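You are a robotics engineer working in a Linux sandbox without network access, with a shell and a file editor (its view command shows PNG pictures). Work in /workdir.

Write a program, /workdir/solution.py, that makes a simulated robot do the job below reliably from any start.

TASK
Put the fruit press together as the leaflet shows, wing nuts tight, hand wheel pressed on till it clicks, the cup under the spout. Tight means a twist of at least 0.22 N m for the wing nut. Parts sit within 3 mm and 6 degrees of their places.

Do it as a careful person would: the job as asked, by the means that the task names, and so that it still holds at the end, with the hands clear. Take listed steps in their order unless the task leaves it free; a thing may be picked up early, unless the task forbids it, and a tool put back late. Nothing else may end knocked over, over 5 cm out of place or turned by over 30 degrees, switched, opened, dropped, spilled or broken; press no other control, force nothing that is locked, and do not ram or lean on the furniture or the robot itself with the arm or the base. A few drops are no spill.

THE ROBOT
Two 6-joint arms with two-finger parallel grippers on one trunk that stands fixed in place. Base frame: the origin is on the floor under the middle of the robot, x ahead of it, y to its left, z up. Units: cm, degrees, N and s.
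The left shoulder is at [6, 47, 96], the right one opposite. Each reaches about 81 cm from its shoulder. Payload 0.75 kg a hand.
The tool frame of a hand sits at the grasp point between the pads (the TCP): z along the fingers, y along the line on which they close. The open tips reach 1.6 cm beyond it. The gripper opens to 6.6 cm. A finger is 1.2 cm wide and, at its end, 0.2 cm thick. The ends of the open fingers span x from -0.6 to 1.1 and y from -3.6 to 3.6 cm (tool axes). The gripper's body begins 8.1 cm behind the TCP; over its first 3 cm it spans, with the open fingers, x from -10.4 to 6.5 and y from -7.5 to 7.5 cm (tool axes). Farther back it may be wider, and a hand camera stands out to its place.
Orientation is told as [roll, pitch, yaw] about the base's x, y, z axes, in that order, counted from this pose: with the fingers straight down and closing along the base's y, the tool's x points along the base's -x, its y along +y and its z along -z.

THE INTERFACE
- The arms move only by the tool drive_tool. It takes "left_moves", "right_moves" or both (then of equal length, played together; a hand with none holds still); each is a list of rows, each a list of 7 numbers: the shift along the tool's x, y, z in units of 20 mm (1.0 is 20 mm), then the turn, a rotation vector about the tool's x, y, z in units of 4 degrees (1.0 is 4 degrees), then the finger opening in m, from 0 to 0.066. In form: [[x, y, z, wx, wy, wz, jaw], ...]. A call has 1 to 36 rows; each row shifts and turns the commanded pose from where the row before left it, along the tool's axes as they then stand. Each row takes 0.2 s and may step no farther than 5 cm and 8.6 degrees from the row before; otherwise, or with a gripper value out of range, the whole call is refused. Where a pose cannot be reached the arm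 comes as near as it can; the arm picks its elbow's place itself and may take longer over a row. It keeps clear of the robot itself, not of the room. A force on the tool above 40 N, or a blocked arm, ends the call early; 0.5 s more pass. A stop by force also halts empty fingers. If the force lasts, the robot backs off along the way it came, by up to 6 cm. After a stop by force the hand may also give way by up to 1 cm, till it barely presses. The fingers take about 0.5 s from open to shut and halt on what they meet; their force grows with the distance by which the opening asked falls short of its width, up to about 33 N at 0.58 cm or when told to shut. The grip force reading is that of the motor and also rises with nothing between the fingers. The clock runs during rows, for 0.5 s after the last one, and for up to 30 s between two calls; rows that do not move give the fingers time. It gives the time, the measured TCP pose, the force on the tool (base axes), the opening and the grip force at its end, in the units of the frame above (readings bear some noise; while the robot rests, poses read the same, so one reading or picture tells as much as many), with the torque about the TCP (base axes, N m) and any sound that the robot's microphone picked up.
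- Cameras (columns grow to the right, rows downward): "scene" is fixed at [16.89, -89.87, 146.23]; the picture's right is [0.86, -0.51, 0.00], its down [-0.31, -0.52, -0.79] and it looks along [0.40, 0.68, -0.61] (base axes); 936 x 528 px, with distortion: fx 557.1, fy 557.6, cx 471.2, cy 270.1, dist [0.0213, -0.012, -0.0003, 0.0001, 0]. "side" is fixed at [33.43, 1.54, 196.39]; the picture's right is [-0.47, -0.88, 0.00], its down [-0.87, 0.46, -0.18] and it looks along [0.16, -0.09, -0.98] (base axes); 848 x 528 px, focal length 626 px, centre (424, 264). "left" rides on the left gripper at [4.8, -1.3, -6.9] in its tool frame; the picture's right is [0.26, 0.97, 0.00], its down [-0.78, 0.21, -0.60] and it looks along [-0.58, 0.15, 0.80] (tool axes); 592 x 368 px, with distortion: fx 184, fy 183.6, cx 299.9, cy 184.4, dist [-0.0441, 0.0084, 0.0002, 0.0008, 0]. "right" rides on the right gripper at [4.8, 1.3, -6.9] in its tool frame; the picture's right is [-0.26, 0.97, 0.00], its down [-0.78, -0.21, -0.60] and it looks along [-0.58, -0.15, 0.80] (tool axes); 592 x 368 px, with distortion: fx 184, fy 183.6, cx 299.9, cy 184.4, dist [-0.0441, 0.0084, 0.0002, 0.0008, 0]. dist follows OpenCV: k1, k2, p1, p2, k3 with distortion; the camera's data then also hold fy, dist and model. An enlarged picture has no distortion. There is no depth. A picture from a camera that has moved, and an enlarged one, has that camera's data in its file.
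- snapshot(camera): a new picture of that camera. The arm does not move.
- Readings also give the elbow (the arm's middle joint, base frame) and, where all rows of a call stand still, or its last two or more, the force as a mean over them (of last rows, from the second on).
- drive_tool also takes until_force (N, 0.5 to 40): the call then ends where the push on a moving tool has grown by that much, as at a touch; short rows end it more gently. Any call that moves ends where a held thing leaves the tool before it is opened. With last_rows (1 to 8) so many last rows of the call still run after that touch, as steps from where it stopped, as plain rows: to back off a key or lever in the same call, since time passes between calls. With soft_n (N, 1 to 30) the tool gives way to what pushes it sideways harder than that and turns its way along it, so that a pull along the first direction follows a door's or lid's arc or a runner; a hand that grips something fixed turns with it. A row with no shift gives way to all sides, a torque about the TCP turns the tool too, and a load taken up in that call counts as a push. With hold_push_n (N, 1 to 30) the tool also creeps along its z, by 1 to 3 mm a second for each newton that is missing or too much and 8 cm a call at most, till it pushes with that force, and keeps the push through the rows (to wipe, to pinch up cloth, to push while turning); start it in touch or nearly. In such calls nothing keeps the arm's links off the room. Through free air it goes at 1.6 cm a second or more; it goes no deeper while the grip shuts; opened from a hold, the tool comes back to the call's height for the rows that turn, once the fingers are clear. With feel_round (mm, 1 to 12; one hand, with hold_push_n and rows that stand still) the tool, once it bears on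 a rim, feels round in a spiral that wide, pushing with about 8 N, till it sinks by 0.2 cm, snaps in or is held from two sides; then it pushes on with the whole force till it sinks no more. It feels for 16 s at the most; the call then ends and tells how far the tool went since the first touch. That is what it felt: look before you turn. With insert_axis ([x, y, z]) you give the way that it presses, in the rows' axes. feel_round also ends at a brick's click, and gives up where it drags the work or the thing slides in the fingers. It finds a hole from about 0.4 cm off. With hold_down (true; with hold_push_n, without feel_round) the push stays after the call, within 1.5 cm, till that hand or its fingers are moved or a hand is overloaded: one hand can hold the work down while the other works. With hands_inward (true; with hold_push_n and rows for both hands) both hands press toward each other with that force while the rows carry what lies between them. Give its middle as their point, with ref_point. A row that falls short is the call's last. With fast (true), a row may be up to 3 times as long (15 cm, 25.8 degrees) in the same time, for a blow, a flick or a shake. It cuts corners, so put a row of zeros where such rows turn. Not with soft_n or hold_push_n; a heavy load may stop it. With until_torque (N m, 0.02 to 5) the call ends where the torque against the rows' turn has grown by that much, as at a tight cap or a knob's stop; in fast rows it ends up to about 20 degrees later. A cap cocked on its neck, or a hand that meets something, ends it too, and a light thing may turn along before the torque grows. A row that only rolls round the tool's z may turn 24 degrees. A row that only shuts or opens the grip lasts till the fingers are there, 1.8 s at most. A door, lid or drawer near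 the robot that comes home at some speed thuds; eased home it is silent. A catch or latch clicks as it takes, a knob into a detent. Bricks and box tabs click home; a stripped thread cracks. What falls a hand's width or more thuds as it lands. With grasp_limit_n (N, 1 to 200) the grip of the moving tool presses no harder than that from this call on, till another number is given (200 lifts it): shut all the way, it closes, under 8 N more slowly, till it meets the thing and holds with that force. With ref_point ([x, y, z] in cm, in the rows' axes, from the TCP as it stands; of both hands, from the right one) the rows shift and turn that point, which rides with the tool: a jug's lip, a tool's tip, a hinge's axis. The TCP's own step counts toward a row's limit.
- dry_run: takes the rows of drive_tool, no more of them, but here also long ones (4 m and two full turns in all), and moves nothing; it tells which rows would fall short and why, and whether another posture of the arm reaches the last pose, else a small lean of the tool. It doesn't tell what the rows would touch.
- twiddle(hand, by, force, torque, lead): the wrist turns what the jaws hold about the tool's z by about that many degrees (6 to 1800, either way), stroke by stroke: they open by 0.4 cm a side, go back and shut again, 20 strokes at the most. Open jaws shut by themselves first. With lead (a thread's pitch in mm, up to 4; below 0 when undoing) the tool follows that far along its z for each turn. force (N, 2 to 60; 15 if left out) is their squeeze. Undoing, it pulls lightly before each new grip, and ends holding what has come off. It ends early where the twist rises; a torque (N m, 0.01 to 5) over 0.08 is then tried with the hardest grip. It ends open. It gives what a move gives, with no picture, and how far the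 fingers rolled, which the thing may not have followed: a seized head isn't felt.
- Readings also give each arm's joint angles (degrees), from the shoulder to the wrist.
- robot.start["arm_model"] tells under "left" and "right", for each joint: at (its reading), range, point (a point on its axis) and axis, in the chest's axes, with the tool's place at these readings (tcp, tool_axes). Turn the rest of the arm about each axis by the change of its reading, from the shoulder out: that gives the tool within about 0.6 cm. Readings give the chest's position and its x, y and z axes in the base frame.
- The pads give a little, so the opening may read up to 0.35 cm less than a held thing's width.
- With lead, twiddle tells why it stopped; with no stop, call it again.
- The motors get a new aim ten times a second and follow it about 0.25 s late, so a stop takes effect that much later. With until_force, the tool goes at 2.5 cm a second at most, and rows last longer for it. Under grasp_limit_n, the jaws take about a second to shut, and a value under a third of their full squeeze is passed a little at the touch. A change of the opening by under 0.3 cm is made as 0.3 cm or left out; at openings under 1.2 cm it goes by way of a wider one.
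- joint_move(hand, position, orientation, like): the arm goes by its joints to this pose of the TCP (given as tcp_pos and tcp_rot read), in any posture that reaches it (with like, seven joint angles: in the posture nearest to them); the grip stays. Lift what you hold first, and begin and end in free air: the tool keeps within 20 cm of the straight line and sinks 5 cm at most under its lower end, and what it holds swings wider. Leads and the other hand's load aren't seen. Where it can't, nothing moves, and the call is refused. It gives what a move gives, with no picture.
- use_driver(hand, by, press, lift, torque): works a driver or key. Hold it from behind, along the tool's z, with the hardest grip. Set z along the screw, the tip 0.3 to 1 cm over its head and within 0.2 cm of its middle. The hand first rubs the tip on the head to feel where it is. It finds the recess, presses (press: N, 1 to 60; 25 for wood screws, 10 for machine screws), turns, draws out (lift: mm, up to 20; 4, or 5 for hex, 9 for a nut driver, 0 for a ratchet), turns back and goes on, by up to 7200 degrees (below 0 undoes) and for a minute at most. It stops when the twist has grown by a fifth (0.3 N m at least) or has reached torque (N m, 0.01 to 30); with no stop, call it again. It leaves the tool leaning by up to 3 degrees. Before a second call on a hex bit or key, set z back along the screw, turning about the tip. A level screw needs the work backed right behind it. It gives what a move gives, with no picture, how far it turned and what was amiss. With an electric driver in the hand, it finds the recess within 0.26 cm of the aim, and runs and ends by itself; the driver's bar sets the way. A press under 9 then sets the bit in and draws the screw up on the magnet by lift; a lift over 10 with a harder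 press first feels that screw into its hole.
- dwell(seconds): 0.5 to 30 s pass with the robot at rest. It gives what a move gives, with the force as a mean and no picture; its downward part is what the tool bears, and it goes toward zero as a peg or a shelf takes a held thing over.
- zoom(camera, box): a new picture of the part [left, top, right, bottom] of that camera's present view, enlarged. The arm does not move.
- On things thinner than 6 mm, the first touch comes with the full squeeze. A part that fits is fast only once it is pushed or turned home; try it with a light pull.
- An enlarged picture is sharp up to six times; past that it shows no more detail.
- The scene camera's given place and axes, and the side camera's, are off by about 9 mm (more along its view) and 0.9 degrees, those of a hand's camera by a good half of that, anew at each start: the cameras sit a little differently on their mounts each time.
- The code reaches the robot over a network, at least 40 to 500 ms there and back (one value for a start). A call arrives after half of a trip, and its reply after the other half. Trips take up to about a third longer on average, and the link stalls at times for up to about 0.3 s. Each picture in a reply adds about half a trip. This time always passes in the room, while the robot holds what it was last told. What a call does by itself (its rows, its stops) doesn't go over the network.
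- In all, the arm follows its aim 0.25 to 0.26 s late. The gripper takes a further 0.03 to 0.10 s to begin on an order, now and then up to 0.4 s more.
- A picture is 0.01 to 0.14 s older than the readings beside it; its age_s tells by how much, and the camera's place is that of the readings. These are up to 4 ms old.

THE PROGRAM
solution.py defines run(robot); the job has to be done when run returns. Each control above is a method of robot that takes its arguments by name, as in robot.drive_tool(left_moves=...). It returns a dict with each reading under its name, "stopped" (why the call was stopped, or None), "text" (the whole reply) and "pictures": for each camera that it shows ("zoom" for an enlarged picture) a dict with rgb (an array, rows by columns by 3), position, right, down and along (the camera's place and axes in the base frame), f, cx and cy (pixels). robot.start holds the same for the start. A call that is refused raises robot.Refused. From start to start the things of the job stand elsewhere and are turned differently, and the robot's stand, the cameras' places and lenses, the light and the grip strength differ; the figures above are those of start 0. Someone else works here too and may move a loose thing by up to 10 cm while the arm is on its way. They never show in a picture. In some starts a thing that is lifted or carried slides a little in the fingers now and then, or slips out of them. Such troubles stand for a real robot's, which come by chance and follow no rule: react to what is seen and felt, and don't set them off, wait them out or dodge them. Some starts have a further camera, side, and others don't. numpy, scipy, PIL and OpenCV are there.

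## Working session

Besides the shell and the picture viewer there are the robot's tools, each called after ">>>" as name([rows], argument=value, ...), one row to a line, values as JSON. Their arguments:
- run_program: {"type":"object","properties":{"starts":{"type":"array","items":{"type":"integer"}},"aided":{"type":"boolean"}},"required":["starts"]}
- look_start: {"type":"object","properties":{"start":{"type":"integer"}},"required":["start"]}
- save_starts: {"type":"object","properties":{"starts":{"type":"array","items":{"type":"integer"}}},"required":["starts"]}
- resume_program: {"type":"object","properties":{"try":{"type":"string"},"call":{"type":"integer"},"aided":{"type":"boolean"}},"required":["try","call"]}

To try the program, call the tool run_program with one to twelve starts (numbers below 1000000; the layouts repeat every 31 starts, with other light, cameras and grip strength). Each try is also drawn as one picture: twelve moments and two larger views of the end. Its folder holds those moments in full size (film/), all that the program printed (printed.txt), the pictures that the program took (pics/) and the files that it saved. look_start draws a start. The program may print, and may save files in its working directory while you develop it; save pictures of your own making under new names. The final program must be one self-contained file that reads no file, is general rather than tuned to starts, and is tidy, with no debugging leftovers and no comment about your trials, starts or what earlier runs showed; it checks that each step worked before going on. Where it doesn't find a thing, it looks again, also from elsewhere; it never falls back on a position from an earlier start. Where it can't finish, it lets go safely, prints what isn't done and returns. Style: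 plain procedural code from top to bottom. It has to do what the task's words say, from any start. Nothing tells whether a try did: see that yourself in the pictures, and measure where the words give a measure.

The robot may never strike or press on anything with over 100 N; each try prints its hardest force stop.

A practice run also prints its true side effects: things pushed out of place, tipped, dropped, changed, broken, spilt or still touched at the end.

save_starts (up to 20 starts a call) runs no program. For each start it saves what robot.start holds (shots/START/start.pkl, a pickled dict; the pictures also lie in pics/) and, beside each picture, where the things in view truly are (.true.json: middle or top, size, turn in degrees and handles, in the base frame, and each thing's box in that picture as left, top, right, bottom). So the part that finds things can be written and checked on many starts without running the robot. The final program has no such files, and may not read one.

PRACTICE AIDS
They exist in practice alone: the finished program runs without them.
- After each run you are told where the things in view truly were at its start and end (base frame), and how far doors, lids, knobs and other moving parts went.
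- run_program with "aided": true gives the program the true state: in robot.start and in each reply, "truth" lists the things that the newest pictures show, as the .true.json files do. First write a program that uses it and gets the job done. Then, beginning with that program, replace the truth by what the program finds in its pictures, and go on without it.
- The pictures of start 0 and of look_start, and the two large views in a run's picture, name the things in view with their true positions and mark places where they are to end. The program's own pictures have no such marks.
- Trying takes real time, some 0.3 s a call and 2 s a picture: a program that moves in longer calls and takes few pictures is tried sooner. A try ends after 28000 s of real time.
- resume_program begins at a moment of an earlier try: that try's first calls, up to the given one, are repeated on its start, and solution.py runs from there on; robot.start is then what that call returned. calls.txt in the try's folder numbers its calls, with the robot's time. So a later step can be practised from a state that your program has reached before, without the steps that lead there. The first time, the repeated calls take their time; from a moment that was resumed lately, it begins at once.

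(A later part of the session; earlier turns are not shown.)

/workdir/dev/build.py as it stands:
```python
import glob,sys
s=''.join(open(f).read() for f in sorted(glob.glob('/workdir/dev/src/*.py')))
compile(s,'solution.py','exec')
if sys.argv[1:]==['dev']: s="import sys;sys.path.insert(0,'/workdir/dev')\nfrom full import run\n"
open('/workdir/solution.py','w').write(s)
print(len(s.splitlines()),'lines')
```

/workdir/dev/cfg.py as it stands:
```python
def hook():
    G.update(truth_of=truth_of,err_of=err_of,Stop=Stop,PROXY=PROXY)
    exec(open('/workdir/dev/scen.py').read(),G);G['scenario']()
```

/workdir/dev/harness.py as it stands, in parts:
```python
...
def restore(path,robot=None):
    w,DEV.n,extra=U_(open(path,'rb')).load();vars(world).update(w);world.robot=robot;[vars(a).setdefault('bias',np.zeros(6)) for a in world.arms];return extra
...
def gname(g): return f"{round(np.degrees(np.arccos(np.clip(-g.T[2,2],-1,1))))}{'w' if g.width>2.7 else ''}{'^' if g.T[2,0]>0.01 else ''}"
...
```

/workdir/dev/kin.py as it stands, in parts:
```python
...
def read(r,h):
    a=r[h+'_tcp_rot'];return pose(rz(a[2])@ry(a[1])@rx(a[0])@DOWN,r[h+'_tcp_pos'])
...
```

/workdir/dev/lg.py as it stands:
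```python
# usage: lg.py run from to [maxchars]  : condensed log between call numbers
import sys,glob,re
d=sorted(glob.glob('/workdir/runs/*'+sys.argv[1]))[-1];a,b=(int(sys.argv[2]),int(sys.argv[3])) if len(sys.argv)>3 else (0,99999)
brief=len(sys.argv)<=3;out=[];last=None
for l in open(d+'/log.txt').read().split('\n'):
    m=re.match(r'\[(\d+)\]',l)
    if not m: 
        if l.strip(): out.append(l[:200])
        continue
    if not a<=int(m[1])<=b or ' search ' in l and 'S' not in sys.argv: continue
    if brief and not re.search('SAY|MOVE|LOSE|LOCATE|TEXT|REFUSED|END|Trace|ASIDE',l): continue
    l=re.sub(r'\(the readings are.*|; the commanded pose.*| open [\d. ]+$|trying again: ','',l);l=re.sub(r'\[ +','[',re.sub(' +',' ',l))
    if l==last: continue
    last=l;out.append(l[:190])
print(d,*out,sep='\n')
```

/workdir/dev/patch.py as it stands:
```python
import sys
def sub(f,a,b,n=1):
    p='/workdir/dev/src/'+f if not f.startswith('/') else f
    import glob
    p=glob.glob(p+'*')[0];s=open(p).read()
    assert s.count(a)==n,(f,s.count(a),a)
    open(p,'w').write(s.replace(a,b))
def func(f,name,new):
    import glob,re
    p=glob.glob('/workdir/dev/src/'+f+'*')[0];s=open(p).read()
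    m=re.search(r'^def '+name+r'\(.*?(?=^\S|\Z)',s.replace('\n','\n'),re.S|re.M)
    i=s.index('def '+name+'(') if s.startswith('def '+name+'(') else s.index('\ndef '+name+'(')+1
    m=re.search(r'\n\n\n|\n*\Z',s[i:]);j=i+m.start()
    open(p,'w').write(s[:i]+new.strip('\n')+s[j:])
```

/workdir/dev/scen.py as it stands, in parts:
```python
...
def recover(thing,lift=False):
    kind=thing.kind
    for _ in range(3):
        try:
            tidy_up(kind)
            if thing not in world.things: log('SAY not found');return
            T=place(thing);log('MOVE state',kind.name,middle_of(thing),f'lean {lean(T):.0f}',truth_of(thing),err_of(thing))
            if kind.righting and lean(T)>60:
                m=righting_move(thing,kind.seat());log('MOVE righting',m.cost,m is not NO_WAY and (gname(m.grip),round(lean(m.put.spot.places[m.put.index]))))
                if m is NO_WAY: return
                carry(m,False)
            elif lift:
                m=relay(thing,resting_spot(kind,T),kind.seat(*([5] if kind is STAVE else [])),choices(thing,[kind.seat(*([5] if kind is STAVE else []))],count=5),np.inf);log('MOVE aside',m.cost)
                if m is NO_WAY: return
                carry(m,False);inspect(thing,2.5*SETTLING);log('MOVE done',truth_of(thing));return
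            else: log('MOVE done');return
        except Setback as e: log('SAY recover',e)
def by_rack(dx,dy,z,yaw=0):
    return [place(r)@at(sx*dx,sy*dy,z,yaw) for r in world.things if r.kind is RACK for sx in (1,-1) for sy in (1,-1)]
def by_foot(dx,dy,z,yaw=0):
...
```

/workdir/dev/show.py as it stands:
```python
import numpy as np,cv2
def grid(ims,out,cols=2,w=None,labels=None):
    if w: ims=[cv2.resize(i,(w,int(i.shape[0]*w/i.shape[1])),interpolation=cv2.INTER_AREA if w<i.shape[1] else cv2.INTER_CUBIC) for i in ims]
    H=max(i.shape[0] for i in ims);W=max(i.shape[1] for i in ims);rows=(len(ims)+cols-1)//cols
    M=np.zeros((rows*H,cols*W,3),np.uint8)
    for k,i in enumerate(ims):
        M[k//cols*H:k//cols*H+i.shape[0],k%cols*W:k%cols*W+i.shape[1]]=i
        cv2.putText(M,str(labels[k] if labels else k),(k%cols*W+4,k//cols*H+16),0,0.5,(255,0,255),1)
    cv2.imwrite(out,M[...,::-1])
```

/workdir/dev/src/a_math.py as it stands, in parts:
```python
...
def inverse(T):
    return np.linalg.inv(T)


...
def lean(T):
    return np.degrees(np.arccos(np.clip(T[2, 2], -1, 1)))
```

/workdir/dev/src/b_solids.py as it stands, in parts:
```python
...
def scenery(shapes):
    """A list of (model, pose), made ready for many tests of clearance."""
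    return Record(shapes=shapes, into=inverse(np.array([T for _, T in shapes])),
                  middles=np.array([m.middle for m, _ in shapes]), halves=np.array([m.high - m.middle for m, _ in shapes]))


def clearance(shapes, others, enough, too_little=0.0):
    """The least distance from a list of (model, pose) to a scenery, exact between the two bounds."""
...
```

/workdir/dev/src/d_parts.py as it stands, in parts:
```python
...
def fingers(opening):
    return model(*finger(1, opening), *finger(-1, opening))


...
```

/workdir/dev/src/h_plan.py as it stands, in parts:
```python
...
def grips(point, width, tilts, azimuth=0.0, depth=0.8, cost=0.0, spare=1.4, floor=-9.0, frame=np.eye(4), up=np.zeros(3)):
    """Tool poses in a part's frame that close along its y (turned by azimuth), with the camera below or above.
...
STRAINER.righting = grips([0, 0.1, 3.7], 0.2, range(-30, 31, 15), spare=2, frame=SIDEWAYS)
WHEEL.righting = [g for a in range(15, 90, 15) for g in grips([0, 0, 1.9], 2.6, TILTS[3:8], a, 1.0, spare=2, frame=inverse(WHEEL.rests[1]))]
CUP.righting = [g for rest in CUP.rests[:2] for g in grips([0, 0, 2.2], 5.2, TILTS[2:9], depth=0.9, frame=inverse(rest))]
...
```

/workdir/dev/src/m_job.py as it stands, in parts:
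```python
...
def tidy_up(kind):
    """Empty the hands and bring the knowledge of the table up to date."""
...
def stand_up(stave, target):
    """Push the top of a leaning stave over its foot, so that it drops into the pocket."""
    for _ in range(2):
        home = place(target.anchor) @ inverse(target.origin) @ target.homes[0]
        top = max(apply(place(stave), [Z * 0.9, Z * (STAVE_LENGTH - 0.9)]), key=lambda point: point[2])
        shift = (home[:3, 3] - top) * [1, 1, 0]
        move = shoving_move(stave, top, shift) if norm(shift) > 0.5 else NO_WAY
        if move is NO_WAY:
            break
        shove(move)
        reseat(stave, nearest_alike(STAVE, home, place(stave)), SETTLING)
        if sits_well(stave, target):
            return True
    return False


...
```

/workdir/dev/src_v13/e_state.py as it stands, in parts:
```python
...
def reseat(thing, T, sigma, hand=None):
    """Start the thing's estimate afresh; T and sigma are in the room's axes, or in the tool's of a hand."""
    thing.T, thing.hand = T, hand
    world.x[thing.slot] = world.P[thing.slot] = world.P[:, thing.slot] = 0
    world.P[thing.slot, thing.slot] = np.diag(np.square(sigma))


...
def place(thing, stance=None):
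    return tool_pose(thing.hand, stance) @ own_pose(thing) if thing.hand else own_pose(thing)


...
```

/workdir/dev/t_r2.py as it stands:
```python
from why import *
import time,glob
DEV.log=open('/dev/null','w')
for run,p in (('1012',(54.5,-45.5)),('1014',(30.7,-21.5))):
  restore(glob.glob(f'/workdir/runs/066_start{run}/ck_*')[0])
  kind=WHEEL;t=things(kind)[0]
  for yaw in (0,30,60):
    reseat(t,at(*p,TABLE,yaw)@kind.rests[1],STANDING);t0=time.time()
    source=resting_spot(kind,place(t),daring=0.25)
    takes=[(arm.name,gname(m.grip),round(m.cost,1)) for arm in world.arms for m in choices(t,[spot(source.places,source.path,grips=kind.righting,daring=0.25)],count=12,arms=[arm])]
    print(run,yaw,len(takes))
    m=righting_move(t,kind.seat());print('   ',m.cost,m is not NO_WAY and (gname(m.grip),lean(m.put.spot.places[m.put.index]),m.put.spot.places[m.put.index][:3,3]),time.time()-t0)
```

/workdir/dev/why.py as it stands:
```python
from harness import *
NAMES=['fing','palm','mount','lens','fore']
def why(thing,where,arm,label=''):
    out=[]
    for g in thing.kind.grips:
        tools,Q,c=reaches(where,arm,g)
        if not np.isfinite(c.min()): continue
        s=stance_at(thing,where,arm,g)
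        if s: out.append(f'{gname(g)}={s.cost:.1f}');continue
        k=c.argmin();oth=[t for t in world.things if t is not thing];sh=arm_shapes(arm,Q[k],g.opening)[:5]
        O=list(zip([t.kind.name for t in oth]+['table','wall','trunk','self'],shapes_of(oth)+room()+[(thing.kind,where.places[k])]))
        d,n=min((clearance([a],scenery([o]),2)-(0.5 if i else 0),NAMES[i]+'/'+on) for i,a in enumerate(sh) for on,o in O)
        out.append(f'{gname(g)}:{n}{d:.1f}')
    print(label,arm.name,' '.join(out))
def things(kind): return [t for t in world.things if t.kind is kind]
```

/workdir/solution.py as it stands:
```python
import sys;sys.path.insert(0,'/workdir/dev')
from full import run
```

>>> run_program(starts=[1012,1014,1019,1024,1025], aided=true)

```text
start 1012: the program ran to its end; ended at 325 s after 171 calls; force stops 0; side effects: none; picture: runs/069_start1012/film.png
truly, at the start (base frame, cm): oak stave middle [47.7, 34.1, 79.3], turned -92.0 degrees; oak stave middle [47.5, 28.9, 79.3], turned -92.0 degrees; oak stave middle [47.3, 23.7, 79.3], turned -92.0 degrees; oak stave middle [47.2, 18.5, 79.3], turned -92.0 degrees; oak stave middle [47.0, 13.3, 79.3], turned -92.0 degrees; oak stave middle [45.5, -28.4, 79.3], turned -93.0 degrees; oak stave middle [45.2, -33.6, 79.3], turned -93.0 degrees; oak stave middle [44.9, -38.8, 79.3], turned -93.0 degrees; oak stave middle [44.7, -44.0, 79.3], turned -93.0 degrees; oak stave middle [44.4, -49.1, 79.3], turned -93.0 degrees; post sleeve middle [44.6, -1.5, 77.0], turned -97.0 degrees; post sleeve middle [54.5, -23.0, 77.0], turned 30.0 degrees; strainer disc middle [33.4, 29.4, 75.5], turned 124.0 degrees; basket hoop middle [71.2, -37.7, 74.7], turned 133.0 degrees; press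 yoke middle [59.7, 9.4, 79.3], turned 94.0 degrees; enamel juice cup middle [32.2, -0.7, 75.9], turned -2.0 degrees
truly, at the end (base frame, cm): oak stave middle [47.7, 34.1, 79.3], turned -92.0 degrees; oak stave middle [47.5, 28.9, 79.3], turned -92.0 degrees; oak stave middle [47.3, 23.7, 79.3], turned -92.0 degrees; oak stave middle [47.2, 18.5, 79.3], turned -92.0 degrees; oak stave middle [47.0, 13.3, 79.3], turned -92.0 degrees; oak stave middle [45.5, -28.4, 79.3], turned -93.0 degrees; oak stave middle [45.2, -33.6, 79.3], turned -93.0 degrees; oak stave middle [44.9, -38.8, 79.3], turned -93.0 degrees; oak stave middle [44.7, -44.0, 79.3], turned -93.0 degrees; oak stave middle [44.4, -49.1, 79.3], turned -93.0 degrees; post sleeve middle [44.6, -1.5, 77.0], turned -97.0 degrees; post sleeve middle [54.5, -23.0, 77.0], turned 30.0 degrees; strainer disc middle [33.4, 29.4, 75.5], turned 124.0 degrees; basket hoop middle [71.2, -37.7, 74.7], turned 133.0 degrees; press yoke middle [59.7, 9.4, 79.3], turned 94.0 degrees; enamel juice cup middle [32.2, -0.7, 75.9], turned -2.0 degrees

start 1014: the program ran to its end; ended at 305 s after 158 calls; force stops 0; side effects: none; picture: runs/069_start1014/film.png
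truly, at the start (base frame, cm): oak stave middle [45.2, 40.3, 79.3], turned -87.0 degrees; oak stave middle [45.5, 35.1, 79.3], turned -87.0 degrees; oak stave middle [45.8, 29.9, 79.3], turned -87.0 degrees; oak stave middle [46.0, 24.8, 79.3], turned -87.0 degrees; oak stave middle [46.3, 19.6, 79.3], turned -87.0 degrees; oak stave middle [46.0, -19.6, 79.3], turned -90.0 degrees; oak stave middle [46.0, -24.8, 79.3], turned -90.0 degrees; oak stave middle [46.0, -30.0, 79.3], turned -90.0 degrees; oak stave middle [46.0, -35.2, 79.3], turned -90.0 degrees; oak stave middle [46.0, -40.4, 79.3], turned -90.0 degrees; post sleeve middle [53.5, 21.0, 77.0], turned 60.0 degrees; post sleeve middle [62.7, -10.6, 77.0], turned 109.0 degrees; strainer disc middle [30.2, 50.6, 75.5], turned 35.0 degrees; basket hoop middle [59.5, -25.9, 74.7], turned 9.0 degrees; press yoke middle [58.0, 41.9, 79.3], turned 101.0 degrees; enamel juice cup middle [35.5, 12.4, 75.9], turned -19.0 degrees
truly, at the end (base frame, cm): oak stave middle [45.2, 40.3, 79.3], turned -87.0 degrees; oak stave middle [45.5, 35.1, 79.3], turned -87.0 degrees; oak stave middle [45.8, 29.9, 79.3], turned -87.0 degrees; oak stave middle [46.0, 24.8, 79.3], turned -87.0 degrees; oak stave middle [46.3, 19.6, 79.3], turned -87.0 degrees; oak stave middle [46.0, -19.6, 79.3], turned -90.0 degrees; oak stave middle [46.0, -24.8, 79.3], turned -90.0 degrees; oak stave middle [46.0, -30.0, 79.3], turned -90.0 degrees; oak stave middle [46.0, -35.2, 79.3], turned -90.0 degrees; oak stave middle [46.0, -40.4, 79.3], turned -90.0 degrees; post sleeve middle [53.5, 21.0, 77.0], turned 60.0 degrees; post sleeve middle [62.7, -10.6, 77.0], turned 109.0 degrees; strainer disc middle [30.2, 50.6, 75.5], turned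 35.0 degrees; basket hoop middle [59.5, -25.9, 74.7], turned 9.0 degrees; press yoke middle [58.0, 41.9, 79.3], turned 101.0 degrees; enamel juice cup middle [35.5, 12.4, 75.9], turned -19.0 degrees

start 1019: the program ran to its end; ended at 276 s after 147 calls; force stops 0; side effects: none; picture: runs/069_start1019/film.png
truly, at the start (base frame, cm): oak stave middle [48.9, 32.7, 79.3], turned -78.0 degrees; oak stave middle [50.0, 27.6, 79.3], turned -78.0 degrees; oak stave middle [51.1, 22.5, 79.3], turned -78.0 degrees; oak stave middle [52.2, 17.4, 79.3], turned -78.0 degrees; oak stave middle [53.4, 12.4, 79.3], turned -78.0 degrees; oak stave middle [51.0, -29.6, 79.3], turned -90.0 degrees; oak stave middle [51.0, -34.8, 79.3], turned -90.0 degrees; oak stave middle [51.0, -40.0, 79.3], turned -90.0 degrees; oak stave middle [51.0, -45.2, 79.3], turned -90.0 degrees; oak stave middle [51.0, -50.4, 79.3], turned -90.0 degrees; post sleeve middle [40.1, 1.2, 77.0], turned -147.0 degrees; post sleeve middle [54.9, -58.2, 77.0], turned 118.0 degrees; strainer disc middle [37.6, 35.9, 75.5], turned -117.0 degrees; basket hoop middle [74.3, -39.1, 74.7], turned 103.0 degrees; press yoke middle [64.3, 7.3, 79.3], turned -86.0 degrees; enamel juice cup middle [32.2, -13.1, 75.9], turned 125.0 degrees
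truly, at the end (base frame, cm): oak stave middle [48.9, 32.7, 79.3], turned -78.0 degrees; oak stave middle [50.0, 27.6, 79.3], turned -78.0 degrees; oak stave middle [51.1, 22.5, 79.3], turned -78.0 degrees; oak stave middle [52.2, 17.4, 79.3], turned -78.0 degrees; oak stave middle [53.4, 12.4, 79.3], turned -78.0 degrees; oak stave middle [51.0, -29.6, 79.3], turned -90.0 degrees; oak stave middle [51.0, -34.8, 79.3], turned -90.0 degrees; oak stave middle [51.0, -40.0, 79.3], turned -90.0 degrees; oak stave middle [51.0, -45.2, 79.3], turned -90.0 degrees; oak stave middle [51.0, -50.4, 79.3], turned -90.0 degrees; post sleeve middle [40.1, 1.2, 77.0], turned -147.0 degrees; post sleeve middle [54.9, -58.2, 77.0], turned 118.0 degrees; strainer disc middle [37.6, 35.9, 75.5], turned -117.0 degrees; basket hoop middle [74.3, -39.1, 74.7], turned 103.0 degrees; press yoke middle [64.3, 7.3, 79.3], turned -86.0 degrees; enamel juice cup middle [32.2, -13.1, 75.9], turned 125.0 degrees

start 1024: the program ran to its end; ended at 90 s after 50 calls; force stops 0; side effects: none; picture: runs/069_start1024/film.png
truly, at the start (base frame, cm): oak stave middle [43.1, 43.2, 79.3], turned -76.0 degrees; oak stave middle [44.3, 38.1, 79.3], turned -76.0 degrees; oak stave middle [45.6, 33.1, 79.3], turned -76.0 degrees; oak stave middle [46.9, 28.0, 79.3], turned -76.0 degrees; oak stave middle [48.2, 23.0, 79.3], turned -76.0 degrees; oak stave middle [41.4, -9.6, 79.3], turned -79.0 degrees; oak stave middle [42.4, -14.7, 79.3], turned -79.0 degrees; oak stave middle [43.4, -19.8, 79.3], turned -79.0 degrees; oak stave middle [44.5, -24.9, 79.3], turned -79.0 degrees; oak stave middle [45.5, -30.0, 79.3], turned -79.0 degrees; post sleeve middle [48.2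, 56.9, 77.0], turned -134.0 degrees; post sleeve middle [32.5, -12.1, 77.0], turned 155.0 degrees; strainer disc middle [31.1, 49.4, 75.5], turned 48.0 degrees; basket hoop middle [59.4, -25.7, 74.7], turned -177.0 degrees; press yoke middle [72.6, 33.0, 79.3], turned 177.0 degrees; enamel juice cup middle [29.5, 18.2, 75.9], turned 142.0 degrees
truly, at the end (base frame, cm): oak stave middle [43.1, 43.2, 79.3], turned -76.0 degrees; oak stave middle [44.3, 38.1, 79.3], turned -76.0 degrees; oak stave middle [45.6, 33.1, 79.3], turned -76.0 degrees; oak stave middle [46.9, 28.0, 79.3], turned -76.0 degrees; oak stave middle [48.2, 23.0, 79.3], turned -76.0 degrees; oak stave middle [41.4, -9.6, 79.3], turned -79.0 degrees; oak stave middle [42.4, -14.7, 79.3], turned -79.0 degrees; oak stave middle [43.4, -19.8, 79.3], turned -79.0 degrees; oak stave middle [44.5, -24.9, 79.3], turned -79.0 degrees; oak stave middle [45.5, -30.0, 79.3], turned -79.0 degrees; post sleeve middle [48.2, 56.9, 77.0], turned -134.0 degrees; post sleeve middle [32.5, -12.1, 77.0], turned 155.0 degrees; strainer disc middle [31.1, 49.4, 75.5], turned 48.0 degrees; basket hoop middle [59.4, -25.7, 74.7], turned -177.0 degrees; press yoke middle [72.6, 33.0, 79.3], turned 177.0 degrees; enamel juice cup middle [29.5, 18.2, 75.9], turned 142.0 degrees

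start 1025: the program ran to its end; ended at 86 s after 43 calls; force stops 0; side effects: none; picture: runs/069_start1025/film.png
truly, at the start (base frame, cm): oak stave middle [50.1, 33.7, 79.3], turned -83.0 degrees; oak stave middle [50.7, 28.5, 79.3], turned -83.0 degrees; oak stave middle [51.3, 23.3, 79.3], turned -83.0 degrees; oak stave middle [52.0, 18.2, 79.3], turned -83.0 degrees; oak stave middle [52.6, 13.0, 79.3], turned -83.0 degrees; oak stave middle [48.9, -25.5, 79.3], turned -89.0 degrees; oak stave middle [49.0, -30.7, 79.3], turned -89.0 degrees; oak stave middle [49.1, -35.9, 79.3], turned -89.0 degrees; oak stave middle [49.3, -41.1, 79.3], turned -89.0 degrees; oak stave middle [49.4, -46.3, 79.3], turned -89.0 degrees; post sleeve middle [38.7, 45.4, 77.0], turned 68.0 degrees; post sleeve middle [40.4, 5.4, 77.0], turned 144.0 degrees; strainer disc middle [38.4, 31.7, 75.5], turned -18.0 degrees; basket hoop middle [64.3, -43.5, 74.7], turned -99.0 degrees; press yoke middle [64.7, 24.3, 79.3], turned 83.0 degrees; enamel juice cup middle [47.0, 4.3, 75.9], turned 164.0 degrees
truly, at the end (base frame, cm): oak stave middle [50.1, 33.7, 79.3], turned -83.0 degrees; oak stave middle [50.7, 28.5, 79.3], turned -83.0 degrees; oak stave middle [51.3, 23.3, 79.3], turned -83.0 degrees; oak stave middle [52.0, 18.2, 79.3], turned -83.0 degrees; oak stave middle [52.6, 13.0, 79.3], turned -83.0 degrees; oak stave middle [48.9, -25.5, 79.3], turned -89.0 degrees; oak stave middle [49.0, -30.7, 79.3], turned -89.0 degrees; oak stave middle [49.1, -35.9, 79.3], turned -89.0 degrees; oak stave middle [49.3, -41.1, 79.3], turned -89.0 degrees; oak stave middle [49.4, -46.3, 79.3], turned -89.0 degrees; post sleeve middle [38.7, 45.4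, 77.0], turned 68.0 degrees; post sleeve middle [40.4, 5.4, 77.0], turned 144.0 degrees; strainer disc middle [38.4, 31.7, 75.5], turned -18.0 degrees; basket hoop middle [64.3, -43.5, 74.7], turned -99.0 degrees; press yoke middle [64.7, 24.3, 79.3], turned 83.0 degrees; enamel juice cup middle [47.0, 4.3, 75.9], turned 164.0 degrees
```

```bash
cd /workdir/dev; for s in 1012 1014 1019 1024 1025; do python lg.py 069_start$s; done; python - <<'E'
import cv2,glob
from show import grid
ims=[];lab=[]
for s,n in ((1012,5),(1014,5),(1019,5)):
    for f in sorted(glob.glob(f'/workdir/runs/069_start{s}/pics/*zoom.png'))[-n:]:
        ims.append(cv2.imread(f)[...,::-1]);lab.append(f'{s} {f[-12:]}')
grid(ims,'/workdir/pics/m.jpg',5,380,lab)
E
```

```text
/workdir/runs/069_start1012
[0] MOVE scenario 0
[43] MOVE flip wheel 37.75 110.0
[61] LOSE wheel [56.76 -34.86 79.35]
[73] LOCATE wheel True [58.43 -39.23 76.43]
[73] MOVE state wheel [58.43 -39.23 75.22] lean 180 
[73] MOVE righting 16.56 ('138', 66)
[95] LOSE wheel [58.72 -31.05 79.03]
[106] LOCATE wheel True [60.25 -24.76 76.68]
[106] MOVE state wheel [60.25 -24.76 75.47] lean 179 
[106] MOVE righting 16.59 ('138', 66)
[127] LOSE wheel [56.87 -45.15 78.56]
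[148] LOCATE wheel True [69.01 -52.68 76.45]
[148] MOVE state wheel [69.01 -52.68 75.24] lean 180 
[148] MOVE righting 16.9 ('138', 66)
[168] LOSE wheel [58.8 -31.7 79.15]
[171] END real 462 cpu 115
/workdir/runs/069_start1014
[0] MOVE scenario 3
[48] MOVE flip wheel 37.09 110.0
[65] LOSE wheel [32.68 -44.84 78.66]
[81] LOCATE wheel True [34.45 -39.37 76.45]
[81] MOVE state wheel [34.45 -39.37 75.24] lean 180 
[81] MOVE righting 15.28 ('138', 66)
[99] LOSE wheel [34.44 -39.37 76.45]
[99] SAY recover the fingers missed the wheel
[105] LOCATE wheel True [33.66 -40.44 76.43]
[105] MOVE state wheel [33.65 -40.44 75.22] lean 180 
[105] MOVE righting 14.94 ('138', 66)
[124] LOSE wheel [63.47 -44.4 78.84]
[135] LOCATE wheel True [72.31 -42.14 76.44]
[135] MOVE state wheel [72.31 -42.14 75.23] lean 180 
[135] MOVE righting 15.94 ('138', 66)
[155] LOSE wheel [63.44 -44.35 78.72]
[158] END real 431 cpu 114
/workdir/runs/069_start1019
[0] MOVE scenario 2
[49] MOVE flip wheel 36.86 110.0
[66] LOSE wheel [39.64 -36.31 78.91]
[76] LOCATE wheel True [36.98 -33.46 76.43]
[76] MOVE state wheel [36.97 -33.46 75.22] lean 180 
[76] MOVE righting 21.13 ('138', 66)
[93] LOSE wheel [36.97 -33.46 76.43]
[93] SAY recover the fingers missed the wheel
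[98] LOCATE wheel True [37.41 -34.39 76.44]
[98] MOVE state wheel [37.41 -34.39 75.22] lean 180 
[98] MOVE righting 21.08 ('138', 66)
[117] LOSE wheel [37.35 -34.42 76.44]
[117] SAY recover the fingers missed the wheel
[128] LOCATE wheel True [37.42 -35.23 76.45]
[128] MOVE state wheel [37.42 -35.23 75.24] lean 180 
[128] MOVE righting 20.85 ('138', 66)
[144] LOSE wheel [41.48 9.89 78.47]
[147] END real 408 cpu 116
/workdir/runs/069_start1024
[0] MOVE scenario 1
[50] MOVE flip wheel inf False
[50] END real 218 cpu 70
/workdir/runs/069_start1025
[0] MOVE scenario 4
[43] MOVE flip strainer inf False
[43] END real 196 cpu 65
```

View /workdir/pics/m.jpg

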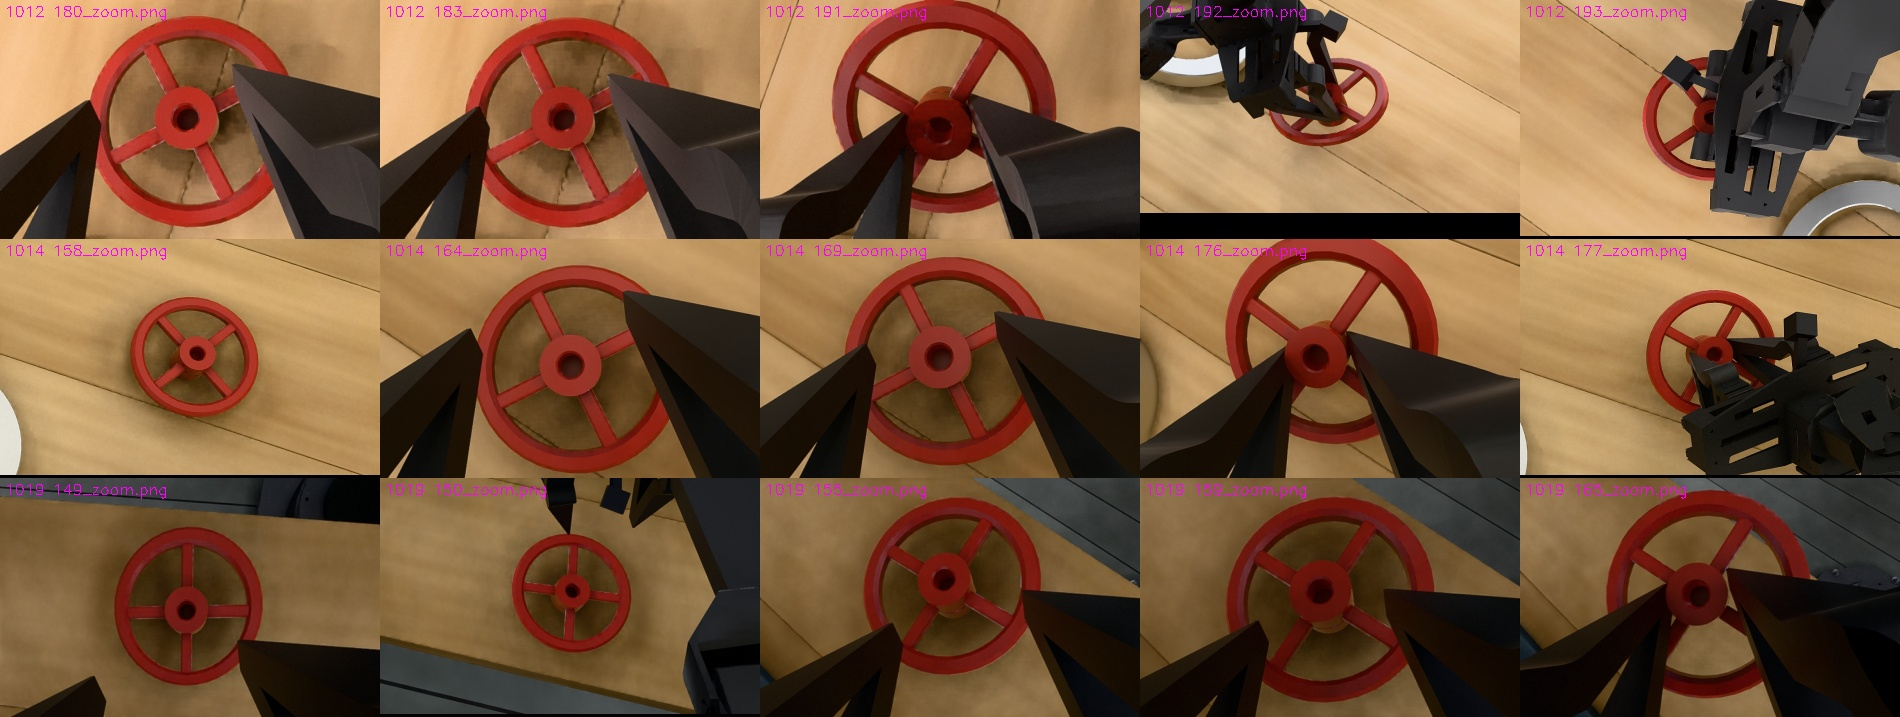

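```bash
cd /workdir/dev; cat > p42.py <<'E'
from patch import *
sub('h_',"grips([0, 0, 1.9], 2.6, TILTS[3:8], a, 1.0, spare=2, frame=inverse(WHEEL.rests[1]))]","grips([0, 0, 2.5], 2.6, TILTS[5:8], a, 1.0, spare=2, frame=inverse(WHEEL.rests[1]))]")
sub('h_',"WHEEL.righting = [g for a in range(15, 90, 15)","WHEEL.righting = [g for a in (35, 45, 55)")
E
python p42.py; timeout 550 python t_r2.py;  rm -rf /tmp/scen; mkdir /tmp/scen; sed -i 's/^SC=.*/SC=[W,W,W]/' scen.py; python - <<'E'
s=open('/workdir/dev/scen.py').read()
s=s.replace("        except Setback as e: log('SAY recover',e)\n","        except Setback as e: log('SAY recover',e)\n    tidy_up(kind);log('MOVE last',lean(place(thing)))\n").replace("for _ in range(3):","for _ in range(2):")
open('/workdir/dev/scen.py','w').write(s)
E
python build.py dev
```

```text
1012 0 0
    inf False 0.047208547592163086
1012 30 5
    19.33850201678518 ('122^', np.float64(72.0), array([ 57.38, -45.09,  78.35])) 2.320981979370117
1012 60 5
    18.98065320058151 ('122^', np.float64(72.0), array([ 56.98, -45.16,  78.35])) 1.984659194946289
1014 0 5
    19.261840943922664 ('122^', np.float64(72.0), array([ 64.41, -45.09,  78.35])) 1.8871433734893799
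1014 30 5
    18.29409703003537 ('122^', np.float64(72.0), array([ 64.41, -45.09,  78.35])) 1.320072889328003
1014 60 10
    18.81235000576601 ('122^', np.float64(72.0), array([ 64.41, -45.09,  78.35])) 1.9064390659332275
2 lines
```

```bash
cd /workdir/dev; cat > t_r3.py <<'E'
from why import *
import time,glob
DEV.log=open('/dev/null','w')
restore(glob.glob(f'/workdir/runs/066_start1014/ck_*')[0])
kind=WHEEL;t=things(kind)[0]
reseat(t,at(64,-44,TABLE,10)@kind.rests[1],STANDING)
own=scenery([(WHEEL,WHEEL.rests[1])])
for z,depth in ((1.9,1.0),(2.2,1.0),(2.35,1.0),(2.5,1.0),(2.5,1.2),(2.35,1.2)):
  for a in (0,20,45):
    G_=grips([0, 0, z], 2.6, TILTS[4:8], a, depth, spare=2, frame=inverse(WHEEL.rests[1]))
    out=[]
    for g in G_:
        T=WHEEL.rests[1]@g.T
        out.append(f"{gname(g)}:{clearance([(fingers(2.9),T)],own,1,-1):.2f}/{clearance([(fingers(4.6),T)],own,1,-1):.2f}")
    print(z,depth,a,*out)
E
python t_r3.py; grep -n "def clearance" -A22 src/b_solids.py
```

```text
1.9 1.0 0 138^:-0.09/0.06 138:-0.09/0.06 130^:-0.09/0.06 130:-0.09/0.04 122^:-0.09/0.04 122:-0.09/-0.07 114^:-0.10/-0.09 114:-0.38/-0.42
1.9 1.0 20 138^:-0.19/-0.11 138:-0.19/-0.17 130^:-0.17/-0.17 130:-0.19/-0.12 122^:-0.14/-0.11 122:-0.23/-0.17 114^:-0.26/-0.16 114:-0.38/-0.42
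1.9 1.0 45 138^:0.09/0.42 138:0.05/0.28 130^:0.11/0.33 130:-0.11/0.04 122^:-0.06/0.09 122:-0.23/-0.09 114^:-0.22/-0.09 114:-0.37/-0.42
2.2 1.0 0 138^:-0.12/-0.12 138:-0.13/-0.13 130^:-0.19/-0.19 130:-0.14/-0.14 122^:-0.18/-0.18 122:-0.12/-0.12 114^:-0.17/-0.17 114:-0.11/-0.14
2.2 1.0 20 138^:-0.12/0.08 138:-0.12/0.05 130^:-0.14/0.07 130:-0.13/-0.04 122^:-0.13/0.00 122:-0.14/-0.11 114^:-0.12/-0.08 114:-0.19/-0.17
2.2 1.0 45 138^:0.12/0.57 138:0.12/0.47 130^:0.13/0.45 130:0.12/0.30 122^:0.14/0.39 122:0.01/0.06 114^:0.06/0.11 114:-0.17/-0.15
2.35 1.0 0 138^:-0.17/-0.17 138:-0.15/-0.15 130^:-0.18/-0.18 130:-0.17/-0.17 122^:-0.09/-0.09 122:-0.13/-0.13 114^:-0.07/-0.07 114:-0.13/-0.13
2.35 1.0 20 138^:-0.06/0.10 138:-0.09/0.10 130^:-0.09/0.08 130:-0.09/0.08 122^:-0.11/0.07 122:-0.11/0.01 114^:-0.14/0.07 114:-0.16/-0.07
2.35 1.0 45 138^:0.12/0.62 138:0.12/0.56 130^:0.13/0.58 130:0.13/0.41 122^:0.14/0.41 122:0.14/0.20 114^:0.15/0.26 114:-0.02/-0.02
2.5 1.0 0 138^:-0.07/-0.07 138:-0.09/-0.09 130^:-0.06/-0.06 130:-0.07/-0.07 122^:-0.03/-0.03 122:-0.05/-0.05 114^:0.01/0.01 114:-0.00/0.00
2.5 1.0 20 138^:0.05/0.21 138:0.04/0.15 130^:0.00/0.15 130:0.00/0.14 122^:-0.03/0.14 122:-0.05/0.13 114^:0.01/0.09 114:-0.01/0.07
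2.5 1.0 45 138^:0.12/0.73 138:0.12/0.58 130^:0.13/0.64 130:0.13/0.56 122^:0.14/0.56 122:0.14/0.35 114^:0.15/0.41 114:0.13/0.10
2.5 1.2 0 138^:0.08/0.08 138:0.06/0.06 130^:0.07/0.07 130:0.05/0.05 122^:0.07/0.07 122:0.06/0.06 114^:0.09/0.09 114:0.07/0.07
2.5 1.2 20 138^:0.08/0.27 138:0.06/0.22 130^:0.12/0.23 130:0.12/0.18 122^:0.07/0.22 122:0.08/0.17 114^:0.08/0.21 114:0.07/0.12
2.5 1.2 45 138^:0.12/0.68 138:0.12/0.60 130^:0.12/0.68 130:0.12/0.55 122^:0.12/0.57 122:0.12/0.45 114^:0.13/0.45 114:0.13/0.16
2.35 1.2 0 138^:-0.07/-0.07 138:-0.09/-0.09 130^:-0.08/-0.08 130:-0.10/-0.10 122^:-0.08/-0.08 122:-0.09/-0.09 114^:-0.06/-0.06 114:-0.08/-0.08
2.35 1.2 20 138^:0.01/0.13 138:-0.03/0.08 130^:0.02/0.13 130:-0.02/0.11 122^:0.03/0.12 122:-0.03/0.08 114^:-0.01/0.12 114:-0.05/0.00
2.35 1.2 45 138^:0.12/0.67 138:0.12/0.54 130^:0.12/0.56 130:0.12/0.54 122^:0.12/0.51 122:0.12/0.30 114^:0.13/0.30 114:0.05/0.01
94:def clearance(shapes, others, enough, too_little=0.0):
95-    """The least distance from a list of (model, pose) to a scenery, exact between the two bounds."""
96-    least = enough
97-    for a, A in shapes:
98-        T = others.into @ A
99-        R, half = T[:, :3, :3], a.high - a.middle
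100-        offset = R @ a.middle + T[:, :3, 3] - others.middles
101-        apart = np.maximum(np.abs(offset) - np.abs(R) @ half - others.halves,
102-                           np.abs(offset[:, None] @ R)[:, 0] - (others.halves[:, None] @ np.abs(R))[:, 0] - half).max(1)
103-        for k in np.nonzero(apart < max(least, 0))[0]:
104-            b = others.shapes[k][0]
105-            for m, points in ((b, apply(T[k], a.skin)), (a, apply(inverse(T[k]), b.skin))):
106-                inside = np.abs(points - m.middle) < m.high - m.middle + max(least, 0)
107-                points = points[inside[:, 0] & inside[:, 1] & inside[:, 2]]
108-                if len(points):
109-                    least = min(least, distance(m, points).min())
110-            if least < too_little:
111-                return least
112-    return least
113-
114-
115-def blocks(m, eye, points):
116-    """Which lines of sight from eye to points (in the model's frame) the model cuts."""
```

```bash
cd /workdir/dev; ls; cat cfg.py; wc -l src/*.py; grep -n "righting" src/*.py
```

```text
__pycache__
b_patch.py
b_solids_old.py
bad.py
build.py
cam.py
cfg.py
cols.py
cover.py
dbg.py
exp1.py
exp10.py
exp11.py
exp12.py
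exp13.py
exp14.py
exp15.py
exp16.py
exp17.py
exp18.py
exp2.py
exp3.py
exp4.py
exp5.py
exp6.py
exp7.py
exp8.py
exp9.py
exp_util.py
fitfing.py
full.py
harness.py
jq.py
kin.py
lay_a.pkl
lay_b.pkl
layouts.py
lg.py
load.py
log.txt
m2.pkl
m3.pkl
meas1.py
meas2.py
meas3.py
meas4.py
meas5.py
mock.py
modelfit.py
models0.py
mon.sh
p1.py
p10.py
p11.py
p12.py
p13.py
p14.py
p15.py
p16.py
p17.py
p18.py
p19.py
p2.py
p20.py
p21.py
p22.py
p3.py
p31.py
p32.py
p33.py
p34.py
p35.py
p36.py
p37.py
p38.py
p39.py
p4.py
p40.py
p41.py
p42.py
p5.py
p6.py
p7.py
p8.py
p9.py
patch.py
pk.py
pm.py
q.sh
rd.sh
rv.py
scen.py
sh.py
show.py
solution_058.py
solution_059.py
src
src_v1
src_v10
src_v11
src_v12
src_v13
src_v2
src_v3
src_v4
src_v5
src_v6
src_v7
src_v8
src_v9
st
st_jaw.py
st_load.py
t1.py
t_17.py
t_19.py
t_19b.py
t_19c.py
t_a.py
t_arm.py
t_f.py
t_far.py
t_feas.py
t_feas2.py
t_feas3.py
t_fl.py
t_h.py
t_h2.py
t_l.py
t_mf.py
t_nut.py
t_nutfit.py
t_nuthold.py
t_nutplan.py
t_nutq.py
t_nutroll.py
t_opt.py
t_pick.py
t_plan.py
t_pock.py
t_r.py
t_r2.py
t_r3.py
t_search.py
t_sh.py
t_sh2.py
t_sh3.py
t_tilt.py
t_top.py
t_v.py
t_w.py
t_way.py
t_why.py
t_y.py
tri.py
vis0.py
why.py
def hook():
    G.update(truth_of=truth_of,err_of=err_of,Stop=Stop,PROXY=PROXY)
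    exec(open('/workdir/dev/scen.py').read(),G);G['scenario']()
   109 src/a_math.py
   161 src/b_solids.py
    68 src/c_kinematics.py
   118 src/d_parts.py
   139 src/e_state.py
   181 src/f_vision.py
   106 src/g_search.py
   552 src/h_plan.py
   201 src/i_motion.py
   315 src/j_look.py
   361 src/k_handle.py
   169 src/l_fasten.py
   171 src/m_job.py
  2651 total
src/d_parts.py:38:    m = model(*solids, name=name, colour=colour, spots=np.array(spots, float), swing=swing, weight=weight, righting=None)
src/h_plan.py:49:STRAINER.righting = grips([0, 0.1, 3.7], 0.2, range(-30, 31, 15), spare=2, frame=SIDEWAYS)
src/h_plan.py:50:WHEEL.righting = [g for a in (35, 45, 55) for g in grips([0, 0, 2.5], 2.6, TILTS[5:8], a, 1.0, spare=2, frame=inverse(WHEEL.rests[1]))]
src/h_plan.py:51:CUP.righting = [g for rest in CUP.rests[:2] for g in grips([0, 0, 2.2], 5.2, TILTS[2:9], depth=0.9, frame=inverse(rest))]
src/h_plan.py:52:YOKE.righting = YOKE.grips
src/h_plan.py:301:    return bool(kind.righting) and lean(T) > 60
src/h_plan.py:312:def righting_move(thing, target):
src/h_plan.py:315:    source.grips = thing.kind.righting
src/j_look.py:197:    before, wary = (world.x, world.P.copy()), len(ways) > 1 and not kind.righting
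src/k_handle.py:181:    """Dab the part at the rim, righting the aim each time, until it dips in."""
src/l_fasten.py:154:    """Push the held wheel down, harder and harder until it clicks, righting any tilt and sideways push on the way."""
src/m_job.py:52:    move = righting_move(things[0], target) if move is NO_WAY and overturned(kind, place(things[0])) else move
```

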